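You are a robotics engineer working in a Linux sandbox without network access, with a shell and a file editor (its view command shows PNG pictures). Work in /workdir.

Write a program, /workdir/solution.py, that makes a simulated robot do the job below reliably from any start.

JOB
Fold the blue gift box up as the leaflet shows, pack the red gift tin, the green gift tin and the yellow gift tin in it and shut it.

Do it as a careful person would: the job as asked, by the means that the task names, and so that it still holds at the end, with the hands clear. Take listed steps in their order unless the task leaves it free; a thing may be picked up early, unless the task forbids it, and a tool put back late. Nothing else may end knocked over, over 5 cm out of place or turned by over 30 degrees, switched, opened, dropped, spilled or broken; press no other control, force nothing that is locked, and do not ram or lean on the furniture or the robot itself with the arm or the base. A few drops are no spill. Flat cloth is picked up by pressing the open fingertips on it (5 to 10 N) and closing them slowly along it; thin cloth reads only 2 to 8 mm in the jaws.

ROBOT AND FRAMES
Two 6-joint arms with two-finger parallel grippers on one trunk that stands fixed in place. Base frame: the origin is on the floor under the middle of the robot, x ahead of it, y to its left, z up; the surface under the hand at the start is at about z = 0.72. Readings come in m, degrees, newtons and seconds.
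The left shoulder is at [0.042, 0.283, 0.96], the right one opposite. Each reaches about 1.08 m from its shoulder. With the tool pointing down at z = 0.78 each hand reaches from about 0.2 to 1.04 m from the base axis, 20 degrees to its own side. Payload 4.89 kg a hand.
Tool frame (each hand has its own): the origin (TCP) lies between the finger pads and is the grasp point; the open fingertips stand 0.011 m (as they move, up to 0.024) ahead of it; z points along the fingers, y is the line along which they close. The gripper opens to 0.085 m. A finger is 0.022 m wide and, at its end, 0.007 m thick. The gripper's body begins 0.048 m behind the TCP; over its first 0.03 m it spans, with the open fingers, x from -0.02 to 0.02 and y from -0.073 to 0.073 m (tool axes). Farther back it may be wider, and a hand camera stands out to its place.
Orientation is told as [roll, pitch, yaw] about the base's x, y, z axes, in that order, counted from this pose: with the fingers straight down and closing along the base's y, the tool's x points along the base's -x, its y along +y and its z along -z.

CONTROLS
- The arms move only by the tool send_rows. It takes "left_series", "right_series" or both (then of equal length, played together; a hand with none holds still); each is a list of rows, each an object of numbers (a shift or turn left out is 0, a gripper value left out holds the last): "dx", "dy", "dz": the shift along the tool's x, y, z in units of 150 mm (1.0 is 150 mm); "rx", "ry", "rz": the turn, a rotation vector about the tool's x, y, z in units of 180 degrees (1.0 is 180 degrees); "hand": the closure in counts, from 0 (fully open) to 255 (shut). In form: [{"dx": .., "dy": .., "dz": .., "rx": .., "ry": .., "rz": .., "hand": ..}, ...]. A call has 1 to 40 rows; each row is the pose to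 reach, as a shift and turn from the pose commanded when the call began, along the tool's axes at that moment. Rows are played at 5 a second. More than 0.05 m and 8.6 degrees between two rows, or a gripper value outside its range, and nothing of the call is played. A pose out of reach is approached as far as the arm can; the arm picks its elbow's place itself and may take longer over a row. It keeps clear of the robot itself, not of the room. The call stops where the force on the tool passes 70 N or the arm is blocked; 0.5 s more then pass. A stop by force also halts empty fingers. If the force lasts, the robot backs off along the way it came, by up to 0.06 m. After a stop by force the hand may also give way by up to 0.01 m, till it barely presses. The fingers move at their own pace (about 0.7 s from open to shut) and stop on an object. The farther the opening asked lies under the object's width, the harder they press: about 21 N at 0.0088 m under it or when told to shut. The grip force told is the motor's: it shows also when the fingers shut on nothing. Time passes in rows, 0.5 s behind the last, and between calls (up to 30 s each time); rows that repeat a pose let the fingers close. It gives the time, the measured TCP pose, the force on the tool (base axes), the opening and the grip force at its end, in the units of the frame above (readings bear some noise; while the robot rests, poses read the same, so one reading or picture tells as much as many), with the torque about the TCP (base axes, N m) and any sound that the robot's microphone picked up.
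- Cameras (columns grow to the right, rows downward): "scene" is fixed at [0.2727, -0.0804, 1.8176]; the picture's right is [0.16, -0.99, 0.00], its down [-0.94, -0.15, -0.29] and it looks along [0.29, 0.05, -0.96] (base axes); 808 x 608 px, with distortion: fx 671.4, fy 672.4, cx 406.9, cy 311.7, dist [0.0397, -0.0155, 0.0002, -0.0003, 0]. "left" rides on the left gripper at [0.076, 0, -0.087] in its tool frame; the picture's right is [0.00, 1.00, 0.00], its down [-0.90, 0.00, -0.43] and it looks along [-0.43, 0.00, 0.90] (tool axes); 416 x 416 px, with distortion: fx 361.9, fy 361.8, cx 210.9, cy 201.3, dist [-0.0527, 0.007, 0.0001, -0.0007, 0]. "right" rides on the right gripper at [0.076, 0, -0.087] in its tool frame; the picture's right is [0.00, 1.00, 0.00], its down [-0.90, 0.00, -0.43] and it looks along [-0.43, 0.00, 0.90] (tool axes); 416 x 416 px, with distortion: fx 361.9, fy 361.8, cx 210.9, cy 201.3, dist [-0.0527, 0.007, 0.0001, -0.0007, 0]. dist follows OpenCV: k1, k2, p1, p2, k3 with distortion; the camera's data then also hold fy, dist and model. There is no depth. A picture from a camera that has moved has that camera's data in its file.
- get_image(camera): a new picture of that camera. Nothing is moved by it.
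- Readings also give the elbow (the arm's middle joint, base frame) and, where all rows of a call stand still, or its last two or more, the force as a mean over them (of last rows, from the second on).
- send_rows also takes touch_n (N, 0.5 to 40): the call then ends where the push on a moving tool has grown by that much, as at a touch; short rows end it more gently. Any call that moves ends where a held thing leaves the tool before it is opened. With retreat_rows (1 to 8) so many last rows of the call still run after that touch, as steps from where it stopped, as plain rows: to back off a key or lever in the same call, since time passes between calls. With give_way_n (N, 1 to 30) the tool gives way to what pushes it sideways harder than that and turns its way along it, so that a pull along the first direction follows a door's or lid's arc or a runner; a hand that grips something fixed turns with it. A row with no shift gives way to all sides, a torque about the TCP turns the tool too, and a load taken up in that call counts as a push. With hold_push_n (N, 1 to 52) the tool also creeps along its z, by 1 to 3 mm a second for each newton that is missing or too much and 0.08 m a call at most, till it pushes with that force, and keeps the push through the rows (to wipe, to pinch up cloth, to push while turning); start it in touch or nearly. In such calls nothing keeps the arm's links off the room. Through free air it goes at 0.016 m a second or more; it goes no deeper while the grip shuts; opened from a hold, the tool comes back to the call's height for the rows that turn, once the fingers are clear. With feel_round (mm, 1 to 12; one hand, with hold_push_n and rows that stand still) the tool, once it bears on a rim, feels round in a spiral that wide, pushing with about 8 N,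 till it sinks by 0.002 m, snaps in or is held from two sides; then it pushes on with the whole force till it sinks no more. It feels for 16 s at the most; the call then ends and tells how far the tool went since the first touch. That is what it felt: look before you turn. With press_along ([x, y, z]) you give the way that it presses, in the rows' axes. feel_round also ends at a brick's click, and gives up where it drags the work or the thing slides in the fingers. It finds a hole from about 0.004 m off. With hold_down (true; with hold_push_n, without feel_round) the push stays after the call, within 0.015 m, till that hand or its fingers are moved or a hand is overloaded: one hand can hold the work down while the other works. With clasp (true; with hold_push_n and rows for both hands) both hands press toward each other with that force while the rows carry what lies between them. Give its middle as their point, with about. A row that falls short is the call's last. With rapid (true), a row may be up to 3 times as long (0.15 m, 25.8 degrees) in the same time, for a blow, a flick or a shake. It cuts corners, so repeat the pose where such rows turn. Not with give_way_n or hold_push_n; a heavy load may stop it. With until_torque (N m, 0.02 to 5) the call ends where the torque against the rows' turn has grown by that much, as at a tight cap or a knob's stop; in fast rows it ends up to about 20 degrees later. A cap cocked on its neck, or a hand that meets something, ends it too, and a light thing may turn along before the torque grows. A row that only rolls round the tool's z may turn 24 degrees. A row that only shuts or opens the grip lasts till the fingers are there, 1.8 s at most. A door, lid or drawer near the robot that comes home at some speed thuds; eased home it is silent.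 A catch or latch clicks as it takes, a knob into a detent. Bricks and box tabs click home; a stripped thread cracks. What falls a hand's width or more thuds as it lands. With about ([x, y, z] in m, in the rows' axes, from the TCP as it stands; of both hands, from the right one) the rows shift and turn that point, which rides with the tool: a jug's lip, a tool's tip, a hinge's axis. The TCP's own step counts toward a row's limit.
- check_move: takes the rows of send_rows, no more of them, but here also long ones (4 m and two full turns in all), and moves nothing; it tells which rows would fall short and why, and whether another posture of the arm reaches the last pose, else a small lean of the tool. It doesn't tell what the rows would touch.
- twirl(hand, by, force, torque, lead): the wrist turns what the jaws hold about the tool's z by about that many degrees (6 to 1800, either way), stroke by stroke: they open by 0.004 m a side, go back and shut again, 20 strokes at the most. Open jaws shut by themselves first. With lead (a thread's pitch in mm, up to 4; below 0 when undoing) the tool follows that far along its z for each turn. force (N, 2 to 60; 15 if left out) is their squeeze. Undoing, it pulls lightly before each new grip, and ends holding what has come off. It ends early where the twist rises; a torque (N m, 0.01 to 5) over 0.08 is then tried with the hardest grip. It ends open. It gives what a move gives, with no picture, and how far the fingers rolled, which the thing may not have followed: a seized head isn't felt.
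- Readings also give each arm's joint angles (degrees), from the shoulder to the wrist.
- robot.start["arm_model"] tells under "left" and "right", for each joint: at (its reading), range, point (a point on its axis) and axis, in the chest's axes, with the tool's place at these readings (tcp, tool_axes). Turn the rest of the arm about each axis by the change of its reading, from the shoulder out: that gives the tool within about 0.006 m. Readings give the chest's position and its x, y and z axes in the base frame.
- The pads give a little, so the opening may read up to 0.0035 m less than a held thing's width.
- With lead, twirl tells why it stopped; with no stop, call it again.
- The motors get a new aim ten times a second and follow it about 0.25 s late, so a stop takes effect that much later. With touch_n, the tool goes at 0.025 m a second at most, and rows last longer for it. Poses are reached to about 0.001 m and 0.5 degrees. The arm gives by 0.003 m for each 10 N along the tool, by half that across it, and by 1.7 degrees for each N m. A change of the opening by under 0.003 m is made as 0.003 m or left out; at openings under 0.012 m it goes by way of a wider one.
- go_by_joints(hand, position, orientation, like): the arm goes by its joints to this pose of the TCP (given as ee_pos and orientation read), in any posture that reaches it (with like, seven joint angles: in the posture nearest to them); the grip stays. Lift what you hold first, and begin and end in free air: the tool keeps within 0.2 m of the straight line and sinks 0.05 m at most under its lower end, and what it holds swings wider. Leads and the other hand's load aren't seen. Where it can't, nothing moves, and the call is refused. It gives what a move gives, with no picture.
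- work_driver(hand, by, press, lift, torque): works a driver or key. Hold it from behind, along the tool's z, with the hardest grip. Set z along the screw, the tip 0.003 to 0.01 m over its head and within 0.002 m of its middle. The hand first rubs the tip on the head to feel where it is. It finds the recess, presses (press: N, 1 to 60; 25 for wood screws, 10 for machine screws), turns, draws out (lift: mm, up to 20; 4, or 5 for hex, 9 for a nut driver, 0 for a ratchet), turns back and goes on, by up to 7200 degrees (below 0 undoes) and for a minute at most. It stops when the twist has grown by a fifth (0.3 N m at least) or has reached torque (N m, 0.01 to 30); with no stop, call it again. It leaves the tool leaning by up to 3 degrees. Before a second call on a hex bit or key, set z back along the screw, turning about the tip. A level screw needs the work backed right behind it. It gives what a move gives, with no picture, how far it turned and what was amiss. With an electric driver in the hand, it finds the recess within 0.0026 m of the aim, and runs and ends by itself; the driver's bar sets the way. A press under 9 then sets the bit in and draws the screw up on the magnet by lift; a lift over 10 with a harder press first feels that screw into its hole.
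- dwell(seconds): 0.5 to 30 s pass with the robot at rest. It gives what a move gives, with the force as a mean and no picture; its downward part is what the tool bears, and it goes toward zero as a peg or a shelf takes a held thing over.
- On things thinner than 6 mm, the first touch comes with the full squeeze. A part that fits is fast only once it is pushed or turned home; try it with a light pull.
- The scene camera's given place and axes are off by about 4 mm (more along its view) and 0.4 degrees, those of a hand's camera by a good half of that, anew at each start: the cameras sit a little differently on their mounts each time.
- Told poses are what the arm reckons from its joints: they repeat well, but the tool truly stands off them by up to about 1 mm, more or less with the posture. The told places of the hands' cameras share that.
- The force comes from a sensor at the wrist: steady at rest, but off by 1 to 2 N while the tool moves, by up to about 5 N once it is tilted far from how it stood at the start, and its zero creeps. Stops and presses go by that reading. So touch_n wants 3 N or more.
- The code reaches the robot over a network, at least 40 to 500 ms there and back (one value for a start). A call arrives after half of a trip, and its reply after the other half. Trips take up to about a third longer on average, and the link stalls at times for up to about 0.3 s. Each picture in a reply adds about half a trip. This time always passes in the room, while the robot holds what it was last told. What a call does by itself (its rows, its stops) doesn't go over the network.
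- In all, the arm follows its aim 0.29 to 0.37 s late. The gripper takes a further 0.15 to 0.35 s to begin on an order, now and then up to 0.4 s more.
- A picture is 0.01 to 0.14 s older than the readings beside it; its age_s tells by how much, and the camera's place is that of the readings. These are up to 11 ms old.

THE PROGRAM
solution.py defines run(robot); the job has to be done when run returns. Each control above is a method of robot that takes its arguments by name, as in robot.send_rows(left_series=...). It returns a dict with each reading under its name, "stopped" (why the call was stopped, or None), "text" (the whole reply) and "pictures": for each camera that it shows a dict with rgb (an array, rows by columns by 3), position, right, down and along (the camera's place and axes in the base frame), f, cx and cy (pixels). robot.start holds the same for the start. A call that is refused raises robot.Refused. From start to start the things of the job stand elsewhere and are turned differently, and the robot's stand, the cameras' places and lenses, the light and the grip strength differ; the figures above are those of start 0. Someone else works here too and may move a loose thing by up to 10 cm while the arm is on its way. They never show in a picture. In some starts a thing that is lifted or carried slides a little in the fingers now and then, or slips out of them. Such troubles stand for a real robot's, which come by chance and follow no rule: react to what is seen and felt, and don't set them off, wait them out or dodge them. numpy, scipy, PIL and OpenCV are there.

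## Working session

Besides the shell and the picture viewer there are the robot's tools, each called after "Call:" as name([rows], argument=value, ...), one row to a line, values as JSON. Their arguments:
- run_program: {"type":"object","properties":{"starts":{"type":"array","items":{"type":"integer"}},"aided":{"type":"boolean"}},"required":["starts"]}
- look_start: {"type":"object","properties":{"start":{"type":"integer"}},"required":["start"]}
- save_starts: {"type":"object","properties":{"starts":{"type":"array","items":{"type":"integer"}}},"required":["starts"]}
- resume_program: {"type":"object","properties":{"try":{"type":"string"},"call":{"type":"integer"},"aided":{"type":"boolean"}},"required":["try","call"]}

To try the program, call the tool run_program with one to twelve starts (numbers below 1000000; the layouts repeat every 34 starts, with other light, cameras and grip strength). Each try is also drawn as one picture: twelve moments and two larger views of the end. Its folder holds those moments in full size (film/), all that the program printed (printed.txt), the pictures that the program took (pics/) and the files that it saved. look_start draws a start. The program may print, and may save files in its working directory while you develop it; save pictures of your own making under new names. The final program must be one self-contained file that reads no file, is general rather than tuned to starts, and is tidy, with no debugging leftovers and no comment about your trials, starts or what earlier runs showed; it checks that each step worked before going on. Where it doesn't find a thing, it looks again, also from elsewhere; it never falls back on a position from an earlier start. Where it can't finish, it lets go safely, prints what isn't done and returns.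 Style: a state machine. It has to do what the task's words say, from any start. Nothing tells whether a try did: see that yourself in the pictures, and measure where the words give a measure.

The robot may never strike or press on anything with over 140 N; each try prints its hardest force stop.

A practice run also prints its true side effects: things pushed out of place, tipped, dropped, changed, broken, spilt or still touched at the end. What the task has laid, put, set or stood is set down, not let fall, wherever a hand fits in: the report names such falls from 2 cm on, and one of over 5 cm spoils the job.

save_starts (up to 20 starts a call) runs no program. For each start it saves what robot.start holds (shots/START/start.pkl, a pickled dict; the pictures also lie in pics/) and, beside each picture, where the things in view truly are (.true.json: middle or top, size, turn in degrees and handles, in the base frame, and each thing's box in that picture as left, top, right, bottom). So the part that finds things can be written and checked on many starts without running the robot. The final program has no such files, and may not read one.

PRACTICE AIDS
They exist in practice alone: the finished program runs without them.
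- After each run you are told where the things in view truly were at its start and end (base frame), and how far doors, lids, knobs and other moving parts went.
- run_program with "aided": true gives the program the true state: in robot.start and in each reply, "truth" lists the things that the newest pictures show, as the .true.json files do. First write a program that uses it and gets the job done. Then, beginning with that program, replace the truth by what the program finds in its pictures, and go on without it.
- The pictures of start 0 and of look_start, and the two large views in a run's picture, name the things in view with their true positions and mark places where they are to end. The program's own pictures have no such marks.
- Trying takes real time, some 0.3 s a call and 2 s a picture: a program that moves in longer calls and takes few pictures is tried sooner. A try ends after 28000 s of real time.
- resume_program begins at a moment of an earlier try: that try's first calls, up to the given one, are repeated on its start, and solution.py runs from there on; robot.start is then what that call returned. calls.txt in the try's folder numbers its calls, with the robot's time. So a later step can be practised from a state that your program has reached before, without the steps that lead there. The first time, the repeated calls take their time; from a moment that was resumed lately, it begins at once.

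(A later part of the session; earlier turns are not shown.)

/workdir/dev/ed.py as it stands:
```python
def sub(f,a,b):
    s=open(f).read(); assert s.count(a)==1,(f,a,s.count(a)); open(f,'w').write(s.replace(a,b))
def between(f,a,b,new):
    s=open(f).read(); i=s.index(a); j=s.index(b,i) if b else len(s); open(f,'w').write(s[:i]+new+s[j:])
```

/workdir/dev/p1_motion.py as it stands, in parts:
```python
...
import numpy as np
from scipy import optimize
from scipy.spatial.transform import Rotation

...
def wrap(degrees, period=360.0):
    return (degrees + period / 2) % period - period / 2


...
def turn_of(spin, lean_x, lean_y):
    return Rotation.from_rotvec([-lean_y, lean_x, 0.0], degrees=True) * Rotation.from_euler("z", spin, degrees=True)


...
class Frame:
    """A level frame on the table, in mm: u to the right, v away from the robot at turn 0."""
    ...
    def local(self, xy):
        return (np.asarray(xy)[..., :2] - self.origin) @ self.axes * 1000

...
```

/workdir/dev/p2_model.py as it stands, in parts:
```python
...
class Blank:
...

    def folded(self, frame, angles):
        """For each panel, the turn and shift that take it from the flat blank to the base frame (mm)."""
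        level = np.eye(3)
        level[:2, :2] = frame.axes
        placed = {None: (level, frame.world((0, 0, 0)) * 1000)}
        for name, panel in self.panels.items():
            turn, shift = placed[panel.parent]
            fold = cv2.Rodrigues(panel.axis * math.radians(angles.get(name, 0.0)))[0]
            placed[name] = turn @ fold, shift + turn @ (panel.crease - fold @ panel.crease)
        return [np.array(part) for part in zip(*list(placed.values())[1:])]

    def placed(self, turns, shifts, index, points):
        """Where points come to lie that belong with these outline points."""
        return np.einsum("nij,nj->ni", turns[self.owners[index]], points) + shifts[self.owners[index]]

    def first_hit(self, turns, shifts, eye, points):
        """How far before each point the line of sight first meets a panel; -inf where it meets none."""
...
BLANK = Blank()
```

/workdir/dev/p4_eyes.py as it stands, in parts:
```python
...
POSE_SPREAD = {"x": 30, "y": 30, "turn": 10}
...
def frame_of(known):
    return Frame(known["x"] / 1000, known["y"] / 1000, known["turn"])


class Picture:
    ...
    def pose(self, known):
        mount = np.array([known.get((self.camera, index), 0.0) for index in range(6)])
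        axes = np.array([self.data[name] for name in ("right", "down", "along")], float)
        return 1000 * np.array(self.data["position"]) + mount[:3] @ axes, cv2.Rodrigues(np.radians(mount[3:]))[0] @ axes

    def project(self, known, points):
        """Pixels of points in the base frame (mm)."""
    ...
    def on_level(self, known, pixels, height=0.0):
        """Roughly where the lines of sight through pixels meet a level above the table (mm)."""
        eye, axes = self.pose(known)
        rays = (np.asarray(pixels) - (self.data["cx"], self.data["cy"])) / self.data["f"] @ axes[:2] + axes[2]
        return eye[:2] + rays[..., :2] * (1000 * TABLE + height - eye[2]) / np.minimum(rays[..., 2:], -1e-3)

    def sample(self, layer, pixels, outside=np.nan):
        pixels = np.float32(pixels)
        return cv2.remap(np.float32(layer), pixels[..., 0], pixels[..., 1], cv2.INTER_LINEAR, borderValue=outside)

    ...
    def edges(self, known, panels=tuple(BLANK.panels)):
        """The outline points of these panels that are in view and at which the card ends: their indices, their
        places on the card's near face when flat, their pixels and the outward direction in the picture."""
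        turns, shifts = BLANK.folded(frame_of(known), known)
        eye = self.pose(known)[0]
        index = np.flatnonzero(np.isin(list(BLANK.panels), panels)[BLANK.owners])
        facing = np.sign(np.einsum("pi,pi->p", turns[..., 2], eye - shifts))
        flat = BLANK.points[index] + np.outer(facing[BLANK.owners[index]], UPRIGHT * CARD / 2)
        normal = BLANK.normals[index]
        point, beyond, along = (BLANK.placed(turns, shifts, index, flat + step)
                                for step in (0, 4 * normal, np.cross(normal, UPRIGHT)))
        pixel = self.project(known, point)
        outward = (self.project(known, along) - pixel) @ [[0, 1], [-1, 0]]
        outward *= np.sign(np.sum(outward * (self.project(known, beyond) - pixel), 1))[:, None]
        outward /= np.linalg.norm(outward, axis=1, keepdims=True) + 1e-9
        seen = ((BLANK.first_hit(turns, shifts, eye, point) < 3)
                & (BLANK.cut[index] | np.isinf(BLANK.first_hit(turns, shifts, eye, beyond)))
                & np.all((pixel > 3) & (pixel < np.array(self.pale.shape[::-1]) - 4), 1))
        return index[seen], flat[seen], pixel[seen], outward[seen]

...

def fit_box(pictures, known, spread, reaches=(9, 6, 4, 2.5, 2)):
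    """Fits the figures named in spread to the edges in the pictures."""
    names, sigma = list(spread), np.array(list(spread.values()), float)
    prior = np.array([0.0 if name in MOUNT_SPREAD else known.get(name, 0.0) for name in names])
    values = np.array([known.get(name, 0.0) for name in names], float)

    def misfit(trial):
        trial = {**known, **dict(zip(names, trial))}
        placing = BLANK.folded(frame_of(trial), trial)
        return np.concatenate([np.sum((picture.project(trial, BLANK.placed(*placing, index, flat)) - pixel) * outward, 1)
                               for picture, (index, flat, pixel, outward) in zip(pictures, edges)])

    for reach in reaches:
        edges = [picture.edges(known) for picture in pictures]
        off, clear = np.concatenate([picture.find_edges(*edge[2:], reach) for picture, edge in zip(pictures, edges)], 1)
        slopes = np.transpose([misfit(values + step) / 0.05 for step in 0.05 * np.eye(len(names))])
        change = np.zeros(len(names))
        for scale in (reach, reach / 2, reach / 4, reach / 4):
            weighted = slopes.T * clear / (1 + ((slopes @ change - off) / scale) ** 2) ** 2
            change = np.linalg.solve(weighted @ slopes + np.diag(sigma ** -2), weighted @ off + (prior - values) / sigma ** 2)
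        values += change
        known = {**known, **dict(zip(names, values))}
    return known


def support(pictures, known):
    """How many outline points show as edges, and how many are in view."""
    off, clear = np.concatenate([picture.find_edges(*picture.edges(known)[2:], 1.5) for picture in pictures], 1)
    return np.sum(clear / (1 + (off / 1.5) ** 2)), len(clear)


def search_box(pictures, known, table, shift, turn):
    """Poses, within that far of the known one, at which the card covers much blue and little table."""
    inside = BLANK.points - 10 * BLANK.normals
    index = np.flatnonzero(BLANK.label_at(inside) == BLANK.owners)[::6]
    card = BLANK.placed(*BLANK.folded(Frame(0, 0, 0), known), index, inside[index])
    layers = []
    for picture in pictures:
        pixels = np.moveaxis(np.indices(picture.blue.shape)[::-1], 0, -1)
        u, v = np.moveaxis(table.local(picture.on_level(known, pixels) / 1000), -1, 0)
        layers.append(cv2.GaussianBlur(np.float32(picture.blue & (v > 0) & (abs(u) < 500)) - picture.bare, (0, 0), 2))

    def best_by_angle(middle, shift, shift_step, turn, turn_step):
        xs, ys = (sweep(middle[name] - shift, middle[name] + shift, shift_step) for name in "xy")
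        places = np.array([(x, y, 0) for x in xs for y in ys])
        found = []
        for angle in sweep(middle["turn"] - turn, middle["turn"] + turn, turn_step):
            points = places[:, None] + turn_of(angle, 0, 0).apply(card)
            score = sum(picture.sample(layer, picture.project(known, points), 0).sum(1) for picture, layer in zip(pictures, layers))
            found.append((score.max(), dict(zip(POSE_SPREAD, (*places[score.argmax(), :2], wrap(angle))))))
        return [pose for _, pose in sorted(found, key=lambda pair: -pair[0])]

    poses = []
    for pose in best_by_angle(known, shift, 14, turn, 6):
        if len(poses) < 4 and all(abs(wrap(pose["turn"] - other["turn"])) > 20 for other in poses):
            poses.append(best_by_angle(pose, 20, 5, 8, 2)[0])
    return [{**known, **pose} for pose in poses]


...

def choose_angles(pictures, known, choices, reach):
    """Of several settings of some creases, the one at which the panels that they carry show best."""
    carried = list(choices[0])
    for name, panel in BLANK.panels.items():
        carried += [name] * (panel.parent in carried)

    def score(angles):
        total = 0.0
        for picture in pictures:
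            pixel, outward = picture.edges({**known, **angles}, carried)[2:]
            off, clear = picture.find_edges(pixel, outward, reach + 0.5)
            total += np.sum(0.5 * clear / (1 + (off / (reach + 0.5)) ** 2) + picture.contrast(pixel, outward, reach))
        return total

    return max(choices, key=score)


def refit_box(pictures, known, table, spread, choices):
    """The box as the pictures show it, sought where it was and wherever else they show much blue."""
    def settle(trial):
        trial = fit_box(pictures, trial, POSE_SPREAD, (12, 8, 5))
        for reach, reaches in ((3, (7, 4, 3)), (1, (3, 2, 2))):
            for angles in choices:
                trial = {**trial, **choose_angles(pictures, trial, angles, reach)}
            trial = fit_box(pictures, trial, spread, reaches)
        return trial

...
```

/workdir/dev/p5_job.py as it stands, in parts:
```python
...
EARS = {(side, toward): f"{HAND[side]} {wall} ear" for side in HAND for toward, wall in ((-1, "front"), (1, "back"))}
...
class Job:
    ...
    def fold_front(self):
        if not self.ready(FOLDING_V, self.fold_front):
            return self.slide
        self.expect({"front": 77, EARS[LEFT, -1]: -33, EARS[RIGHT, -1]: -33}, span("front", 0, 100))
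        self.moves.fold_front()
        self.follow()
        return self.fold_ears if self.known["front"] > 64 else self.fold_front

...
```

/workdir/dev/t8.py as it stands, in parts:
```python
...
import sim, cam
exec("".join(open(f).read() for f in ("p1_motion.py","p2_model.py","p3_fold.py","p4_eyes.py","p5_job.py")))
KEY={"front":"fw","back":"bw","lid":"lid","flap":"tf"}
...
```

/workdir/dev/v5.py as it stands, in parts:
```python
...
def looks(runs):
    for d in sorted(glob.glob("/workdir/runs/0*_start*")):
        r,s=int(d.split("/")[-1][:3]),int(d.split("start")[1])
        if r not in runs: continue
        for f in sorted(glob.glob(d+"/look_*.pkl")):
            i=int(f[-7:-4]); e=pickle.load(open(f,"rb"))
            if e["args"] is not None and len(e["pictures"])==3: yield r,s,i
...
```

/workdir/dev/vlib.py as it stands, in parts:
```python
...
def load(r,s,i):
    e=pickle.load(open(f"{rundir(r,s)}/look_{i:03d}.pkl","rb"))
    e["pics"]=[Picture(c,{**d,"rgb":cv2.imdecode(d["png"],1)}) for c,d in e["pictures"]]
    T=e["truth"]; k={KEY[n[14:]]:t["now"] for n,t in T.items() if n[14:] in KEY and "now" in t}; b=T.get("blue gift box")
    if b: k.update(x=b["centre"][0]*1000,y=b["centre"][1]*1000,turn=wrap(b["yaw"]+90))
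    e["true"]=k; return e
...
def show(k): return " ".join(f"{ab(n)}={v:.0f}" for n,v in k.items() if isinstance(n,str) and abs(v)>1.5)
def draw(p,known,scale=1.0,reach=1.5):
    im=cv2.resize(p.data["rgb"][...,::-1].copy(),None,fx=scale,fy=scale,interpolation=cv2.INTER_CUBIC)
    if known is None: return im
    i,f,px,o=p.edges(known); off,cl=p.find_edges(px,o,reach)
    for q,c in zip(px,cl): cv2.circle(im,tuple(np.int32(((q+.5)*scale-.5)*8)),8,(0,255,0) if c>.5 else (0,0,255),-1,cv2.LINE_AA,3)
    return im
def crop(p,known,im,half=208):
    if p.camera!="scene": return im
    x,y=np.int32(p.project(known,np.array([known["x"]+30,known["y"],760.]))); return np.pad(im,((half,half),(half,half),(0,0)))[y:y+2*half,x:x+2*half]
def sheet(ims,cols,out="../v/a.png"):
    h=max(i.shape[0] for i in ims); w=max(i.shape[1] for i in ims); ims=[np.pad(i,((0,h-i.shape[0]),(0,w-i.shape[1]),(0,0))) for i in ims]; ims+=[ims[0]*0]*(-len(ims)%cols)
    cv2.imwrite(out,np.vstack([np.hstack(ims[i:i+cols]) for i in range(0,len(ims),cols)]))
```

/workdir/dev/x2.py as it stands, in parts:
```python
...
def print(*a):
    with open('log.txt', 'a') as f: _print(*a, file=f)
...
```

View /workdir/v/a.png

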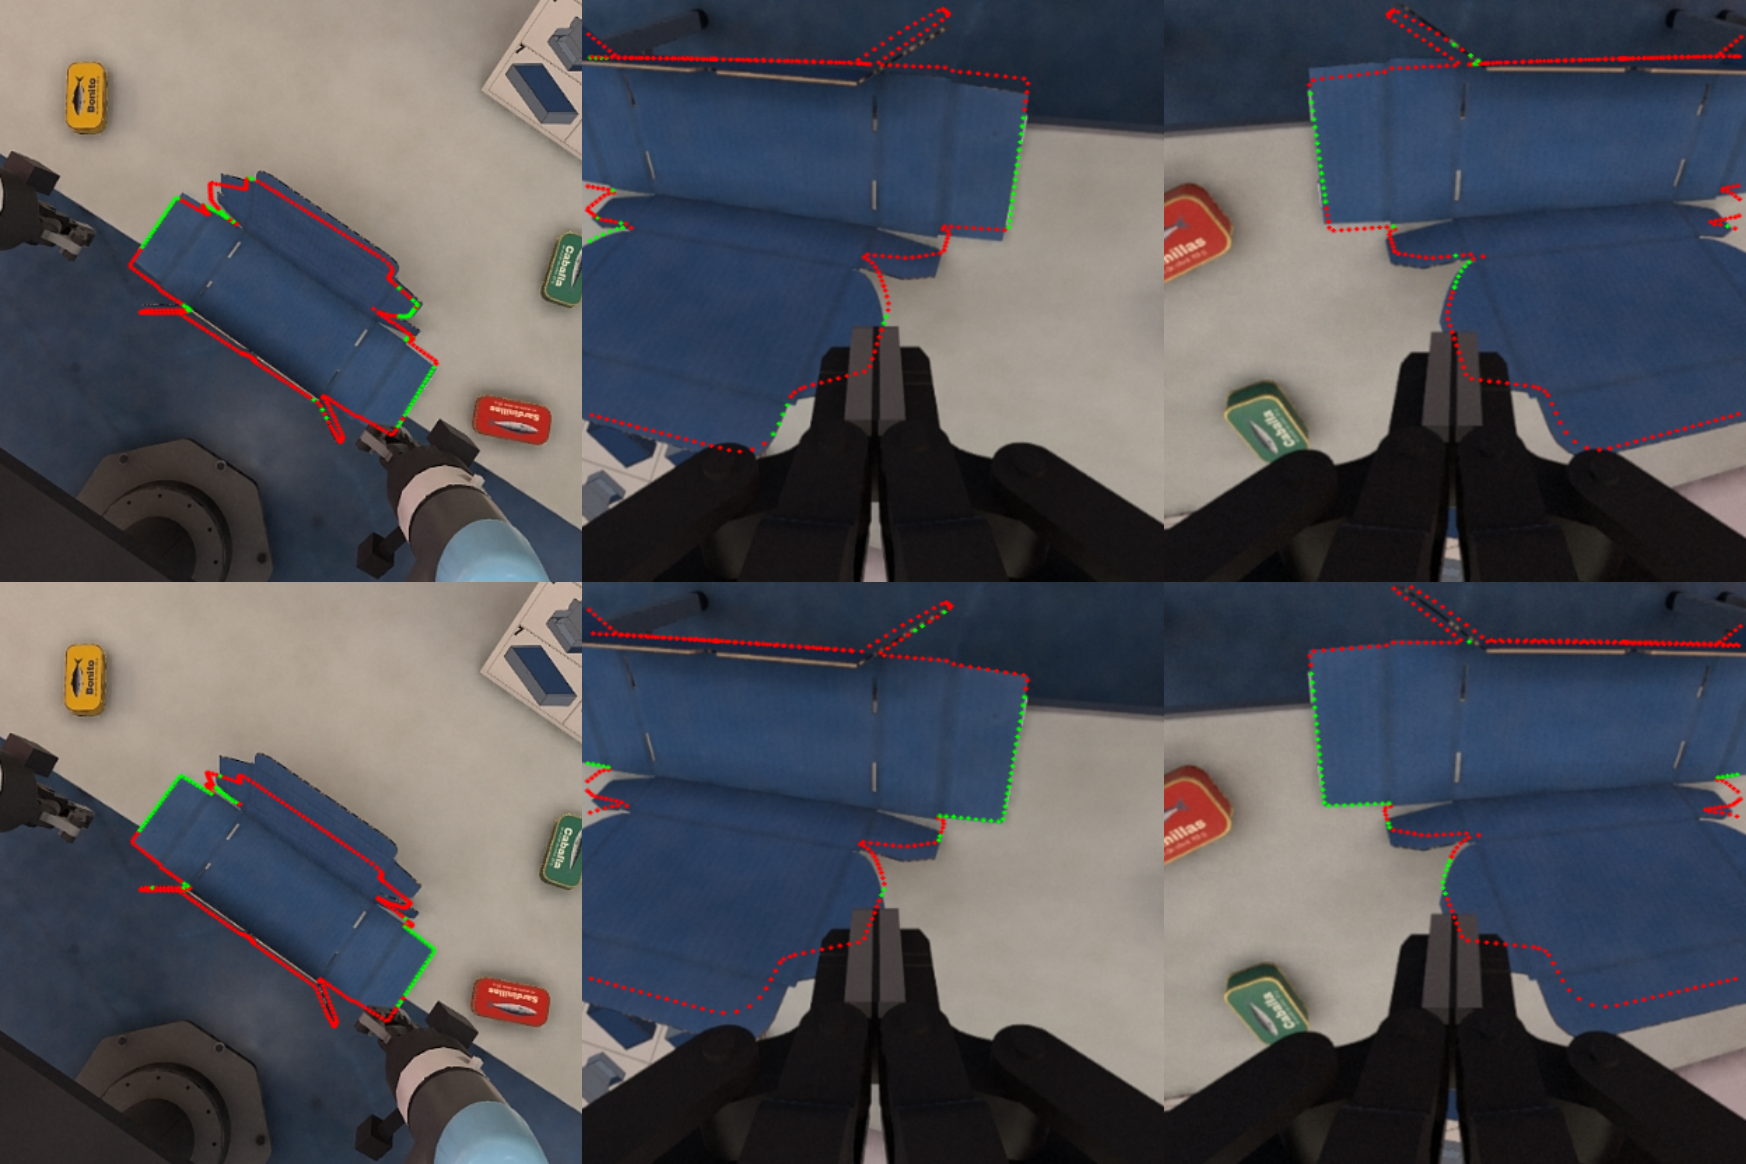

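```bash
cd /workdir/dev; cat > v9.py <<'EOF'
exec(open('/workdir/dev/vlib.py').read())
from v5 import looks
import multiprocessing
def one(a):
    r,s,i=a; e=load(r,s,i); T=e["true"]
    if e["state"]!="fold_front" or "x" not in T: return
    k=dict(e["known"]); ch=e["choices"]; P=e["pics"]
    spread={**POSE_SPREAD,**dict.fromkeys(["lid","flap","left wing","right wing","front","back"],4)}
    def settle(trial,pre):
        if pre: trial = fit_box(P, trial, POSE_SPREAD, (12, 8, 5))
        for reach, reaches in ((3, (7, 4, 3)), (1, (3, 2, 2))):
            for angles in ch: trial = {**trial, **choose_angles(P, trial, angles, reach)}
            trial = fit_box(P, trial, spread, reaches)
        return trial
    out=f"{s} L{i} prior x{k['x']-T['x']:+.0f} "
    for t,pre in ((k,1),(k,0),({**k,**T},0)):
        b=settle(t,pre); out+=f"| x{b['x']-T['x']:+.1f} f={b['front']:.0f} b={b['back']:.0f} lid={b['lid']:.0f} s={support(P,b)[0]:.0f} "
    return out+str({n:round(v) for n,v in T.items() if n in("front","back","lid") or "back ear" in n})
if __name__=="__main__": print(*[x for x in multiprocessing.Pool(2).map(one,list(looks([34]))) if x],sep="\n")
EOF
python3 v9.py
```

```text
102 L10 prior x-1 | x+10.8 f=74 b=89 lid=-9 s=377 | x+1.1 f=83 b=77 lid=2 s=373 | x+0.9 f=83 b=77 lid=3 s=373 {'lid': 1}
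105 L16 prior x-1 | x+9.0 f=74 b=82 lid=-8 s=455 | x+1.0 f=81 b=72 lid=1 s=429 | x+0.9 f=81 b=72 lid=1 s=459 {}
109 L15 prior x-2 | x+10.1 f=74 b=87 lid=-9 s=450 | x+1.0 f=82 b=76 lid=3 s=426 | x+4.2 f=79 b=80 lid=-2 s=423 {'lid': 1}
114 L12 prior x-1 | x+8.4 f=76 b=84 lid=-5 s=414 | x+5.0 f=78 b=80 lid=-1 s=427 | x+5.1 f=78 b=80 lid=-1 s=426 {'lid': 1}
115 L12 prior x-1 | x+8.3 f=75 b=83 lid=-8 s=452 | x+0.0 f=82 b=73 lid=2 s=463 | x-0.0 f=82 b=73 lid=2 s=461 {}
116 L12 prior x-2 | x+8.9 f=76 b=87 lid=-8 s=389 | x+0.6 f=83 b=77 lid=2 s=406 | x+0.5 f=83 b=77 lid=2 s=401 {'lid': 1}
119 L10 prior x-2 | x+10.1 f=74 b=87 lid=-9 s=455 | x+0.9 f=82 b=76 lid=2 s=466 | x+1.4 f=81 b=77 lid=2 s=464 {'lid': 1}
125 L10 prior x-1 | x+8.2 f=75 b=84 lid=-7 s=470 | x+0.7 f=81 b=75 lid=2 s=428 | x+0.5 f=81 b=75 lid=2 s=426 {}
126 L12 prior x-3 | x+8.8 f=74 b=86 lid=-8 s=467 | x+0.0 f=81 b=74 lid=3 s=427 | x+8.8 f=74 b=86 lid=-8 s=466 {}
128 L10 prior x-2 | x+9.6 f=74 b=86 lid=-8 s=445 | x+0.7 f=81 b=74 lid=4 s=407 | x+0.6 f=81 b=74 lid=4 s=405 {}
132 L11 prior x-1 | x+9.6 f=75 b=86 lid=-8 s=447 | x+1.4 f=81 b=75 lid=3 s=413 | x+1.2 f=81 b=75 lid=3 s=412 {'lid': 1}
134 L13 prior x-0 | x+10.5 f=74 b=88 lid=-9 s=449 | x+1.1 f=82 b=76 lid=4 s=418 | x+1.0 f=82 b=76 lid=3 s=416 {'lid': 1}
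```

```bash
cd /workdir/dev; cat > v8.py <<'EOF'
exec(open('/workdir/dev/vlib.py').read())
r,s,i=map(int,sys.argv[1:4]); e=load(r,s,i); T=e["true"]
k=dict(e["known"]); ch=e["choices"]; P=e["pics"]
spread={**POSE_SPREAD,**dict.fromkeys(["lid","flap","left wing","right wing","front","back"],4)}
def settle(trial,pre):
    if pre: trial = fit_box(P, trial, POSE_SPREAD, (12, 8, 5))
    for reach, reaches in ((3, (7, 4, 3)), (1, (3, 2, 2))):
        for angles in ch: trial = {**trial, **choose_angles(P, trial, angles, reach)}
        trial = fit_box(P, trial, spread, reaches)
    return trial
a,b=settle(k,1),settle(k,0)
for q in (a,b): print(show(q),[support([p],q) for p in P])
ims=[crop(p,q,draw(p,q)) for q in (a,b) for p in P]
sheet([cv2.resize(i,None,fx=1.5,fy=1.5,interpolation=cv2.INTER_CUBIC) for i in ims],3)
EOF
python3 v8.py 34 128 10
```

```text
front=74 back=86 lid=-8 lfe=-33 lw=11 rfe=-33 rw=2 x=533 y=2 [(np.float64(169.4812480173161), 345), (np.float64(130.309713806016), 273), (np.float64(145.19863303560254), 265)]
front=81 back=74 lid=4 lfe=-33 lw=13 rfe=-33 rw=4 x=524 y=2 [(np.float64(170.28838478511372), 344), (np.float64(116.90196581723504), 302), (np.float64(120.12809848052942), 293)]
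```

View /workdir/v/a.png

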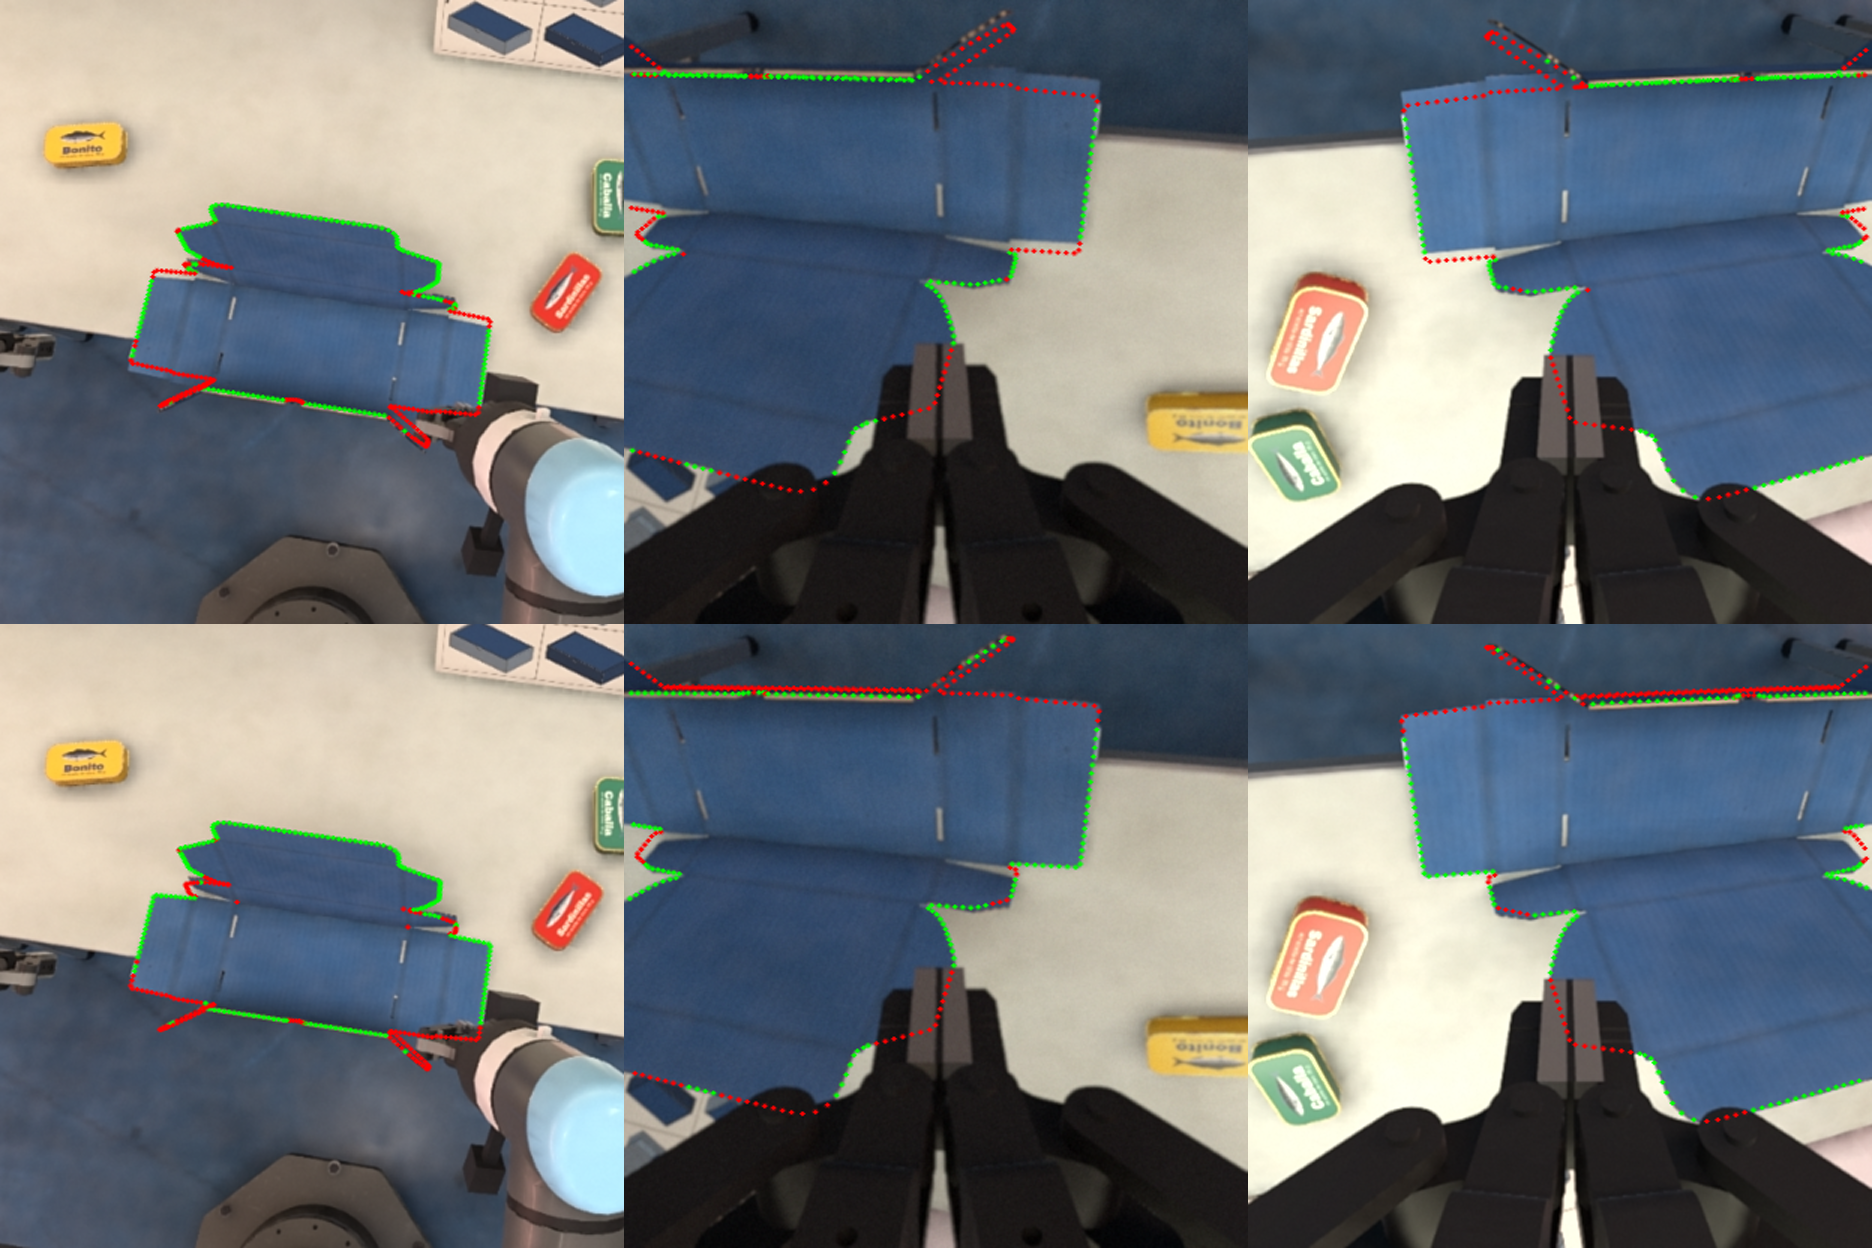

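```bash
cd /workdir/dev; cat ed.py; cat v5.py | head -20; python3 - <<'EOF'
import re
p='p4_eyes.py'; s=open(p).read()
old=s[s.index("        seen = ((BLANK.first_hit"):s.index("        return index[seen], flat[seen]")]
new='''        cut = BLANK.cut[index]
        seen = ((BLANK.first_hit(turns, shifts, eye, point) < 3)
                & (cut | np.isinf(BLANK.first_hit(turns, shifts, eye, beyond)))
                & np.all((pixel > 3) & (pixel < np.array(self.pale.shape[::-1]) - 4), 1))
        seen &= cut | (spatial.KDTree(pixel[seen & cut]).query(pixel)[0] > 7)       # no edge counts twice
'''
s=s.replace(old,new)
s=s.replace("def fit_box(pictures, known, spread, reaches=(9, 6, 4, 2.5, 2)):","def fit_box(pictures, known, spread, reaches, panels=tuple(BLANK.panels)):")
s=s.replace("edges = [picture.edges(known) for picture in pictures]","edges = [picture.edges(known, panels) for picture in pictures]")
old=s[s.index("def choose_angles"):s.index("    def score(angles):")]
new='''def choose_angles(pictures, known, choices, reach):
    """Of several settings of some creases, the one at which the panels that they carry show best."""
    carried = BLANK.carried_by(choices[0])

'''
s=s.replace(old,new)
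s=s.replace('''    def settle(trial):
        trial = fit_box(pictures, trial, POSE_SPREAD, (12, 8, 5))
''','''    moved = BLANK.carried_by([name for angles in choices for name in angles[0]])

    def settle(trial):
        trial = fit_box(pictures, trial, POSE_SPREAD, (12, 8, 5), [name for name in BLANK.panels if name not in moved])
''')
open(p,'w').write(s)
p='p2_model.py'; s=open(p).read()
s=s.replace('''    def folded(self, frame, angles):''','''    def carried_by(self, names):
        """These panels and all that hang on them."""
        carried = list(names)
        for name, panel in self.panels.items():
            carried += [name] * (panel.parent in carried)
        return carried

    def folded(self, frame, angles):''')
open(p,'w').write(s)
p='p1_motion.py'; s=open(p).read()
s=s.replace("from scipy import optimize\n","from scipy import optimize, spatial\n")
open(p,'w').write(s)
p='p5_job.py'; s=open(p).read()
s=s.replace('{"front": 77, EARS','{"front": 81, EARS')
open(p,'w').write(s)
EOF
grep -n "fit_box(" p*.py; time python3 v7.py [34] | cut -c1-200 | grep -v "rt+1[0-9] ri-1[0-9]$" | grep -v "fold_side.*e-1[0-9]$"
```

```text
def sub(f,a,b):
    s=open(f).read(); assert s.count(a)==1,(f,a,s.count(a)); open(f,'w').write(s.replace(a,b))
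def between(f,a,b,new):
    s=open(f).read(); i=s.index(a); j=s.index(b,i) if b else len(s); open(f,'w').write(s[:i]+new+s[j:])
exec(open('/workdir/dev/vlib.py').read())
def looks(runs):
    for d in sorted(glob.glob("/workdir/runs/0*_start*")):
        r,s=int(d.split("/")[-1][:3]),int(d.split("start")[1])
        if r not in runs: continue
        for f in sorted(glob.glob(d+"/look_*.pkl")):
            i=int(f[-7:-4]); e=pickle.load(open(f,"rb"))
            if e["args"] is not None and len(e["pictures"])==3: yield r,s,i
def strength(p,pixel,outward,reach,tau):
    if not len(pixel): return np.zeros(0)
    if not hasattr(p,"shade"): p.shade=np.log(p.rgb[...,1]+p.rgb[...,2]+0.05)
    steps=np.arange(-reach-1.5,reach+1.6,1.0); along=outward@[[0,1],[-1,0]]
    line=pixel[:,None]+steps[:,None]*outward[:,None]
    sh=np.mean([p.sample(p.shade,line+t*along[:,None]) for t in (-2,0,2)],0)
    step=np.nan_to_num(np.abs(sh[:,3:]-sh[:,:-3]).max(1))
    card=p.sample(p.blue,line,0).max(1)
    return card*(np.clip(step/tau,0,1)-0.5)
def curve(pics,k,name,angles,reach,tau):
    carried=[name]
    for other,panel in BLANK.panels.items(): carried+=[other]*(panel.parent in carried)
p4_eyes.py:110:def fit_box(pictures, known, spread, reaches, panels=tuple(BLANK.panels)):
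p4_eyes.py:189:def refit_box(pictures, known, table, spread, choices):
p4_eyes.py:194:        trial = fit_box(pictures, trial, POSE_SPREAD, (12, 8, 5), [name for name in BLANK.panels if name not in moved])
p4_eyes.py:198:            trial = fit_box(pictures, trial, spread, reaches)
p5_job.py:103:            best = refit_box(pictures, self.known, self.moves.table, spread, self.choices)
p5_job.py:136:            fits = [fit_box(pictures, trial, {**POSE_SPREAD, **MOUNT_SPREAD}, (12, 9, 6, 4, 2.5, 2))
p5_job.py:247:        self.believe(fit_box(pictures, self.known, {**POSE_SPREAD, **MOUNT_SPREAD}, (5, 3, 2, 2)))
34 114 L17 fold_side 2s 538/863 back=88 front=88 rt+14 lfe-10 ri-14
34 119 L16 fold_side 2s 565/891 back=89 front=88 rt+10 lfe-18 ri-10
34 126 L11 fold_back 4s 318/627 back=76 front=0 lbe+10
34 128 L15 slide 0s 388/905 back=89 front=88 rw-8
34 132 L12 fold_ears 4s 516/810 back=74 front=70 rfe+34
34 134 L18 fold_side 2s 512/870 back=88 front=88 rt+15 lfe-10 ri-15
218 rms [0.74 0.45 0.32] least support 0.34823472975901665
real	2m17.773s
user	4m25.394s
sys	0m2.360s
```

```bash
cd /workdir/dev; time python3 v7.py [34] 70 | cut -c1-200 | grep -v "rt+1[0-9] ri-1[0-9]$" | grep -v "fold_side.*e-1[0-9]$"
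```

```text
34 102 L9 fold_back 4s 57/639 back=10 front=2 rw-12 x-58 y-50
34 102 L10 fold_front 1s 68/772 back=81 front=42 x+43 y+4 turn+40
34 102 L11 slide 1s 90/896 back=89 front=84 lid-14 x+35 y-8 turn+10
34 102 L15 slide 1s 84/1065 back=89 front=88 lid-9 x+32 y-55
34 105 L16 fold_front 1s 66/770 back=74 front=60 x+17 y-17 turn+12
34 105 L20 fold_side 1s 342/927 back=89 front=88 x+12
34 109 L16 fold_ears 4s 251/855 back=105 front=78 lfe-29 rfe-8 lbe+10 rbe-91 x+30
34 109 L19 slide 1s 372/935 back=89 front=88 x+14
34 114 L13 fold_ears 4s 258/801 back=81 front=80 rfe-85 x+10
34 114 L15 fold_side 1s 373/927 back=89 front=88 x+13
34 114 L16 slide 1s 134/904 back=89 front=88 y-51
34 114 L17 fold_side 2s 538/863 back=88 front=88 rt+14 lfe-10 ri-14
34 115 L12 fold_front 1s 41/799 back=75 front=80 x-5 y+6 turn-24
34 115 L17 slide 1s 80/967 back=89 front=88 x+47
34 116 L11 fold_back 4s 52/700 back=15 front=-0 lw+36 rw-15 x-5 turn-20
34 116 L13 slide 1s 161/726 back=87 front=78 lw+8 lid-11 y-8 turn+5
34 119 L11 slide 1s 175/750 back=85 front=77 lid-11 x+4 y-37
34 119 L15 slide 1s 87/956 back=89 front=88 x+34
34 119 L16 fold_side 2s 565/891 back=89 front=88 rt+10 lfe-18 ri-10
34 125 L10 fold_front 1s 50/756 back=75 front=77 y-25 turn+16
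34 125 L14 fold_side 1s 361/915 back=89 front=88 x+12
34 125 L15 slide 1s 380/918 back=89 front=88 x+14
34 126 L11 fold_back 4s 318/627 back=76 front=0 lbe+10
34 126 L15 fold_side 1s 356/905 back=89 front=88 x+12
34 128 L14 fold_side 1s 380/914 back=89 front=88 x+14
34 128 L15 slide 1s 387/905 back=89 front=88 rw-8
34 132 L12 fold_ears 4s 206/780 back=77 front=63 flap+10 lfe-10 rfe+46 x+12 turn-4
34 132 L15 fold_side 1s 384/914 back=89 front=88 x+14
34 134 L16 fold_side 1s 328/933 back=89 front=88 x+12
34 134 L18 fold_side 2s 512/870 back=88 front=88 rt+15 lfe-10 ri-15
218 rms [8.01 6.97 3.8 ] least support 0.05186039423824022
real	2m47.577s
user	5m24.254s
sys	0m3.016s
```

```bash
cd /workdir/dev; for s in 102 105 115; do echo == $s; cat ../runs/034_start$s/log.txt | cut -c1-200 | sed -n '/^> pack/,$p'; done; grep -h "^> " ../runs/034_start*/log.txt | awk '{split($5,a,"="); if (a[2]>55) print}' | head -30; sed -n 128,140p ../runs/034_start116/calls.txt | cut -c1-200
```

```text
== 102
> pack #146 t=459 F=1
  L19 follow 1s sup 713/1075 err 0.2 -0.6 -0.4 | rbe=90
> pack #160 t=489 F=1
  L19 red ([0.547, 0.044, 0.733], 0.0, 0) err (1.4, 2.3, -1.1) [-47.   5.]
> pack #160 t=489 F=0
  L21 follow 1s sup 716/1076 err 0.3 -0.7 -0.4 |
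> pack #174 t=519 F=2
  L21 green ([0.549, -0.046, 0.733], 180.0, 0) err (0.8, -2.8, -0.2) [48.  7.]
> pack #174 t=519 F=0
    #185 carry t=549 stopped in row 12 (left hand): the held thing left the tool
pack: a move was stopped: stopped in row 12 (left hand): the held thing left the tool; the commanded pose is now the measured one
> pack #187 t=554 F=2
  L23 follow 1s sup 713/1079 err 0.4 -0.7 -0.4 |
  L23 yellow ([0.643, 0.325, 0.731], 148.0, 0) err (0.1, 0.6, 0.2) False
  L25 follow 1s sup 721/1079 err 0.3 -0.6 -0.4 |
> pack #209 t=597 F=2
  L25 yellow ([0.548, -0.001, 0.733], 180.0, 0) err (0.8, 2.8, -0.4) [-2.  5.]
> fold_wings #209 t=597 F=0
  L26 follow 2s sup 780/1197 err -0.1 -0.2 -0.6 | lw=90 rw=91 x=540
> fold_wings #223 t=646 F=3
> fold_flap #223 t=646 F=0
  L27 follow 3s sup 744/1429 err -0.3 -0.8 0.3 | flap=73 lbe=90 lid=-36 x=544 | MISS flap+18
> fold_flap #233 t=682 F=4
> shut #233 t=682 F=0
Done: the box is folded, packed and shut.
cpu 43
== 105
> pack #183 t=495 F=2
  L25 follow 1s sup 768/1105 err 0.6 -0.0 0.5 |
> pack #197 t=521 F=4
  L25 red ([0.601, 0.045, 0.733], 180.0, 0) err (-0.1, 0.3, -0.0) [-45.   3.]
> pack #197 t=521 F=0
  L25 green ([0.604, -0.35, 0.731], 18.0, 0) err None None
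  L28 follow 1s sup 765/1111 err 0.7 -0.0 0.5 | front=89
> pack #215 t=548 F=2
  L28 green ([0.6, -0.045, 0.733], -1.0, 0) err (2.0, -0.3, 0.6) [45.  5.]
> pack #215 t=548 F=0
  L30 follow 1s sup 779/1115 err 0.7 0.1 0.4 |
> pack #233 t=585 F=8
  L30 yellow ([0.601, -0.001, 0.733], 0.0, 0) err (2.1, 3.0, -1.1) [-2.  5.]
> fold_wings #233 t=585 F=0
  L31 follow 2s sup 807/1209 err 0.5 -0.1 0.4 | rw=90 lw=88
> fold_wings #247 t=630 F=5
> fold_flap #247 t=630 F=0
  L32 follow 3s sup 895/1305 err 0.5 0.8 -0.5 | flap=74 lid=-35 x=600
> fold_flap #257 t=662 F=6
> shut #257 t=662 F=0
Done: the box is folded, packed and shut.
cpu 44
== 115
> pack #153 t=481 F=2
  L19 red ([0.645, -0.352, 0.731], 59.0, 0) err None None
  L22 follow 1s sup 732/1104 err 0.3 0.0 -0.5 | front=89
> pack #171 t=512 F=2
  L22 red ([0.652, 0.045, 0.733], 0.0, 0) err (1.2, 2.4, -0.9) [-47.   5.]
> pack #171 t=512 F=0
pack: the jaws missed the tin
> pack #179 t=529 F=3
  L24 follow 1s sup 733/1103 err 0.2 -0.1 -0.5 |
  L24 green ([0.818, -0.319, 0.731], 143.0, 0) err (-0.1, -0.9, -0.5) False
  L26 follow 1s sup 731/1099 err 0.2 0.1 -0.5 |
> pack #197 t=559 F=3
  L26 green ([0.651, -0.045, 0.733], 180.0, 0) err (0.5, -0.0, -0.3) [45.  5.]
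> pack #197 t=559 F=0
  L26 yellow ([0.813, 0.306, 0.731], 27.0, 0) err (1.4, 0.3, -0.2) False
  L28 follow 1s sup 733/1097 err 0.2 0.1 -0.5 | lbe=90
> pack #215 t=600 F=2
  L28 yellow ([0.65, 0.0, 0.733], 0.0, 0) err (1.3, 0.2, -0.9) [-0.  4.]
> fold_wings #215 t=600 F=0
  L29 follow 2s sup 756/1176 err -0.2 0.1 0.4 | rw=90 lw=88
> fold_wings #229 t=648 F=4
> fold_flap #229 t=648 F=0
  L30 follow 3s sup 859/1298 err -0.0 0.1 0.3 | flap=73 lid=-35 x=648
> fold_flap #239 t=682 F=3
> shut #239 t=682 F=0
Done: the box is folded, packed and shut.
cpu 44
128 385.4 s send_rows
129 385.7 s get_image
130 386.2 s get_image
131 386.6 s get_image
132 392.9 s send_rows
133 396.9 s send_rows
134 398.6 s send_rows
135 402.4 s send_rows
136 404.2 s send_rows
137 407.8 s send_rows
138 408.1 s get_image
139 408.7 s get_image
140 409.1 s get_image
```

```bash
cd /workdir/dev; cat > v10.py <<'EOF'
exec(open('/workdir/dev/vlib.py').read())
for s,i in ((102,9),(102,10),(102,11),(102,15),(105,16),(105,20),(109,16),(114,16),(115,12),(115,17),(116,11),(119,15),(125,14)):
    e=load(34,s,i); T=e["true"]; k=dict(e["known"]); g=np.random.default_rng(i+s); m=70
    for n,d in zip(POSE_SPREAD,(m,m,m/3)): k[n]+=g.uniform(-d,d)
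    t=time.time(); R=search_box(e["pics"],k,Frame(*e["table"]),130,42); t=time.time()-t
    t1=time.time(); fit_box(e["pics"],R[0],POSE_SPREAD,(12,8,5)); t1=time.time()-t1
    print(s,i,e["state"],f"{t:.1f} {t1:.2f}",[[round(wrap(r[n]-T[n])) for n in POSE_SPREAD] for r in [k]+R])
EOF
python3 v10.py
```

```text
102 9 fold_back 0.1 0.04 [[-47, -47, -1], [44, 5, 49], [11, 5, 31], [-4, 1, 3], [5, -3, -41]]
102 10 fold_front 0.1 0.05 [[-55, 48, 14], [39, 14, 64], [36, 19, 46], [53, -19, 14], [53, -33, -2]]
102 11 slide 0.1 0.05 [[-51, -49, -17], [31, 18, 33], [59, -18, 15], [23, -18, -41], [59, 35, -3]]
102 15 slide 0.1 0.05 [[49, -48, 5], [87, -9, 55], [20, 14, 31], [42, 5, 5], [47, 9, -11]]
105 16 fold_front 0.1 0.04 [[18, -28, 16], [-11, -3, 30], [11, 6, 56], [2, -4, 0], [-8, 7, -28]]
105 20 fold_side 0.1 0.04 [[49, 0, -5], [15, 2, 3], [-13, 15, 27], [33, 15, -15], [74, 2, -55]]
109 16 fold_ears 0.1 0.05 [[54, -1, -8], [6, -13, -50], [53, 19, -14], [19, -3, 4], [16, 5, 20]]
114 16 slide 0.1 0.04 [[-11, -59, -9], [42, 8, 5], [-23, 16, 25], [-18, 11, -19], [-40, -16, -45]]
115 12 fold_front 0.1 0.04 [[-63, -41, -8], [-10, 7, -28], [-10, -2, 30], [4, -3, 0], [-6, -12, -42]]
115 17 slide 0.1 0.04 [[-54, 43, 11], [39, 3, 3], [-26, 12, 27], [-2, 8, 45], [-25, 8, -11]]
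116 11 fold_back 0.1 0.04 [[-59, -41, -10], [-20, -10, -20], [-25, 2, 22], [-20, -19, -38]]
119 15 slide 0.1 0.04 [[61, 0, 2], [41, 7, 4], [-4, 11, 24], [15, 12, -20]]
125 14 fold_side 0.1 0.04 [[-12, 11, -16], [9, 4, 2], [-14, 13, 26], [31, 18, -14], [63, -1, -66]]
```

```bash
cd /workdir/dev; python3 - <<'EOF'
from ed import *
between('p4_eyes.py','def search_box','    def best_by_angle','''def search_box(pictures, known, table, shift, turn):
    """Poses, within that far of the known one, with much blue inside the card's outline and much table outside."""
    index = np.flatnonzero(BLANK.cut)[::4]
    here, at_origin = (BLANK.folded(frame, known) for frame in (frame_of(known), Frame(0, 0, 0)))
    probes = []
    for picture in pictures:
        pixels = np.moveaxis(np.indices(picture.blue.shape)[::-1], 0, -1)
        u, v = np.moveaxis(table.local(picture.on_level(known, pixels) / 1000), -1, 0)
        layer = cv2.GaussianBlur(np.float32(picture.blue & (v > 0) & (abs(u) < 500)) - picture.bare, (0, 0), 2)
        for inside in (1, -1):
            flat = BLANK.points[index] - 10 * inside * BLANK.normals[index]
            covered = np.isfinite(BLANK.first_hit(*here, picture.pose(known)[0], BLANK.placed(*here, index, flat)))
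            probes.append((picture, inside * layer, BLANK.placed(*at_origin, index, flat)[covered == (inside > 0)]))

''')
sub('p4_eyes.py','''            points = places[:, None] + turn_of(angle, 0, 0).apply(card)
            score = sum(picture.sample(layer, picture.project(known, points), 0).sum(1) for picture, layer in zip(pictures, layers))
''','''            turned = turn_of(angle, 0, 0).apply
            score = sum(picture.sample(layer, picture.project(known, places[:, None] + turned(points)), 0).sum(1)
                        for picture, layer, points in probes)
''')
EOF
python3 v10.py
```

```text
102 9 fold_back 0.2 0.04 [[-47, -47, -1], [1, -4, -1], [-5, -5, -17], [37, 18, 31], [16, -8, -39]]
102 10 fold_front 0.1 0.04 [[-55, 48, 14], [2, -5, 0], [39, 9, 48], [7, -5, -22], [43, 26, 30]]
102 11 slide 0.1 0.04 [[-51, -49, -17], [11, 4, -1], [28, -15, -37], [48, -6, 17], [89, -47, -67]]
102 15 slide 0.1 0.05 [[49, -48, 5], [-4, -5, 1], [100, -5, 45], [47, 0, 15], [25, 0, -17]]
105 16 fold_front 0.1 0.04 [[18, -28, 16], [2, 1, 0], [2, 0, 14], [33, 11, 46], [15, 33, -22]]
105 20 fold_side 0.1 0.04 [[49, 0, -5], [10, 2, 1], [37, 7, 29], [33, 12, -15], [51, -3, -53]]
109 16 fold_ears 0.1 0.04 [[54, -1, -8], [15, 0, 0], [95, -7, -28], [89, 15, 26], [79, -49, -46]]
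114 16 slide 0.1 0.04 [[-11, -59, -9], [-4, -2, -1], [51, 8, 13], [78, 11, -33]]
115 12 fold_front 0.1 0.04 [[-63, -41, -8], [4, 2, 0], [-6, 1, 16], [26, -7, -38]]
115 17 slide 0.1 0.04 [[-54, 43, 11], [-6, 0, -1], [76, 17, -31], [21, 18, 29], [18, 10, 45]]
116 11 fold_back 0.1 0.04 [[-59, -41, -10], [-3, -1, 0], [7, -29, -24], [43, 26, 30], [-25, -40, -38]]
119 15 slide 0.1 0.05 [[61, 0, 2], [46, 7, 4], [82, 26, 28], [31, 21, -14], [77, 17, -32]]
125 14 fold_side 0.1 0.04 [[-12, 11, -16], [9, -1, 2], [36, 9, 18], [55, 4, -48], [32, 9, -14]]
```

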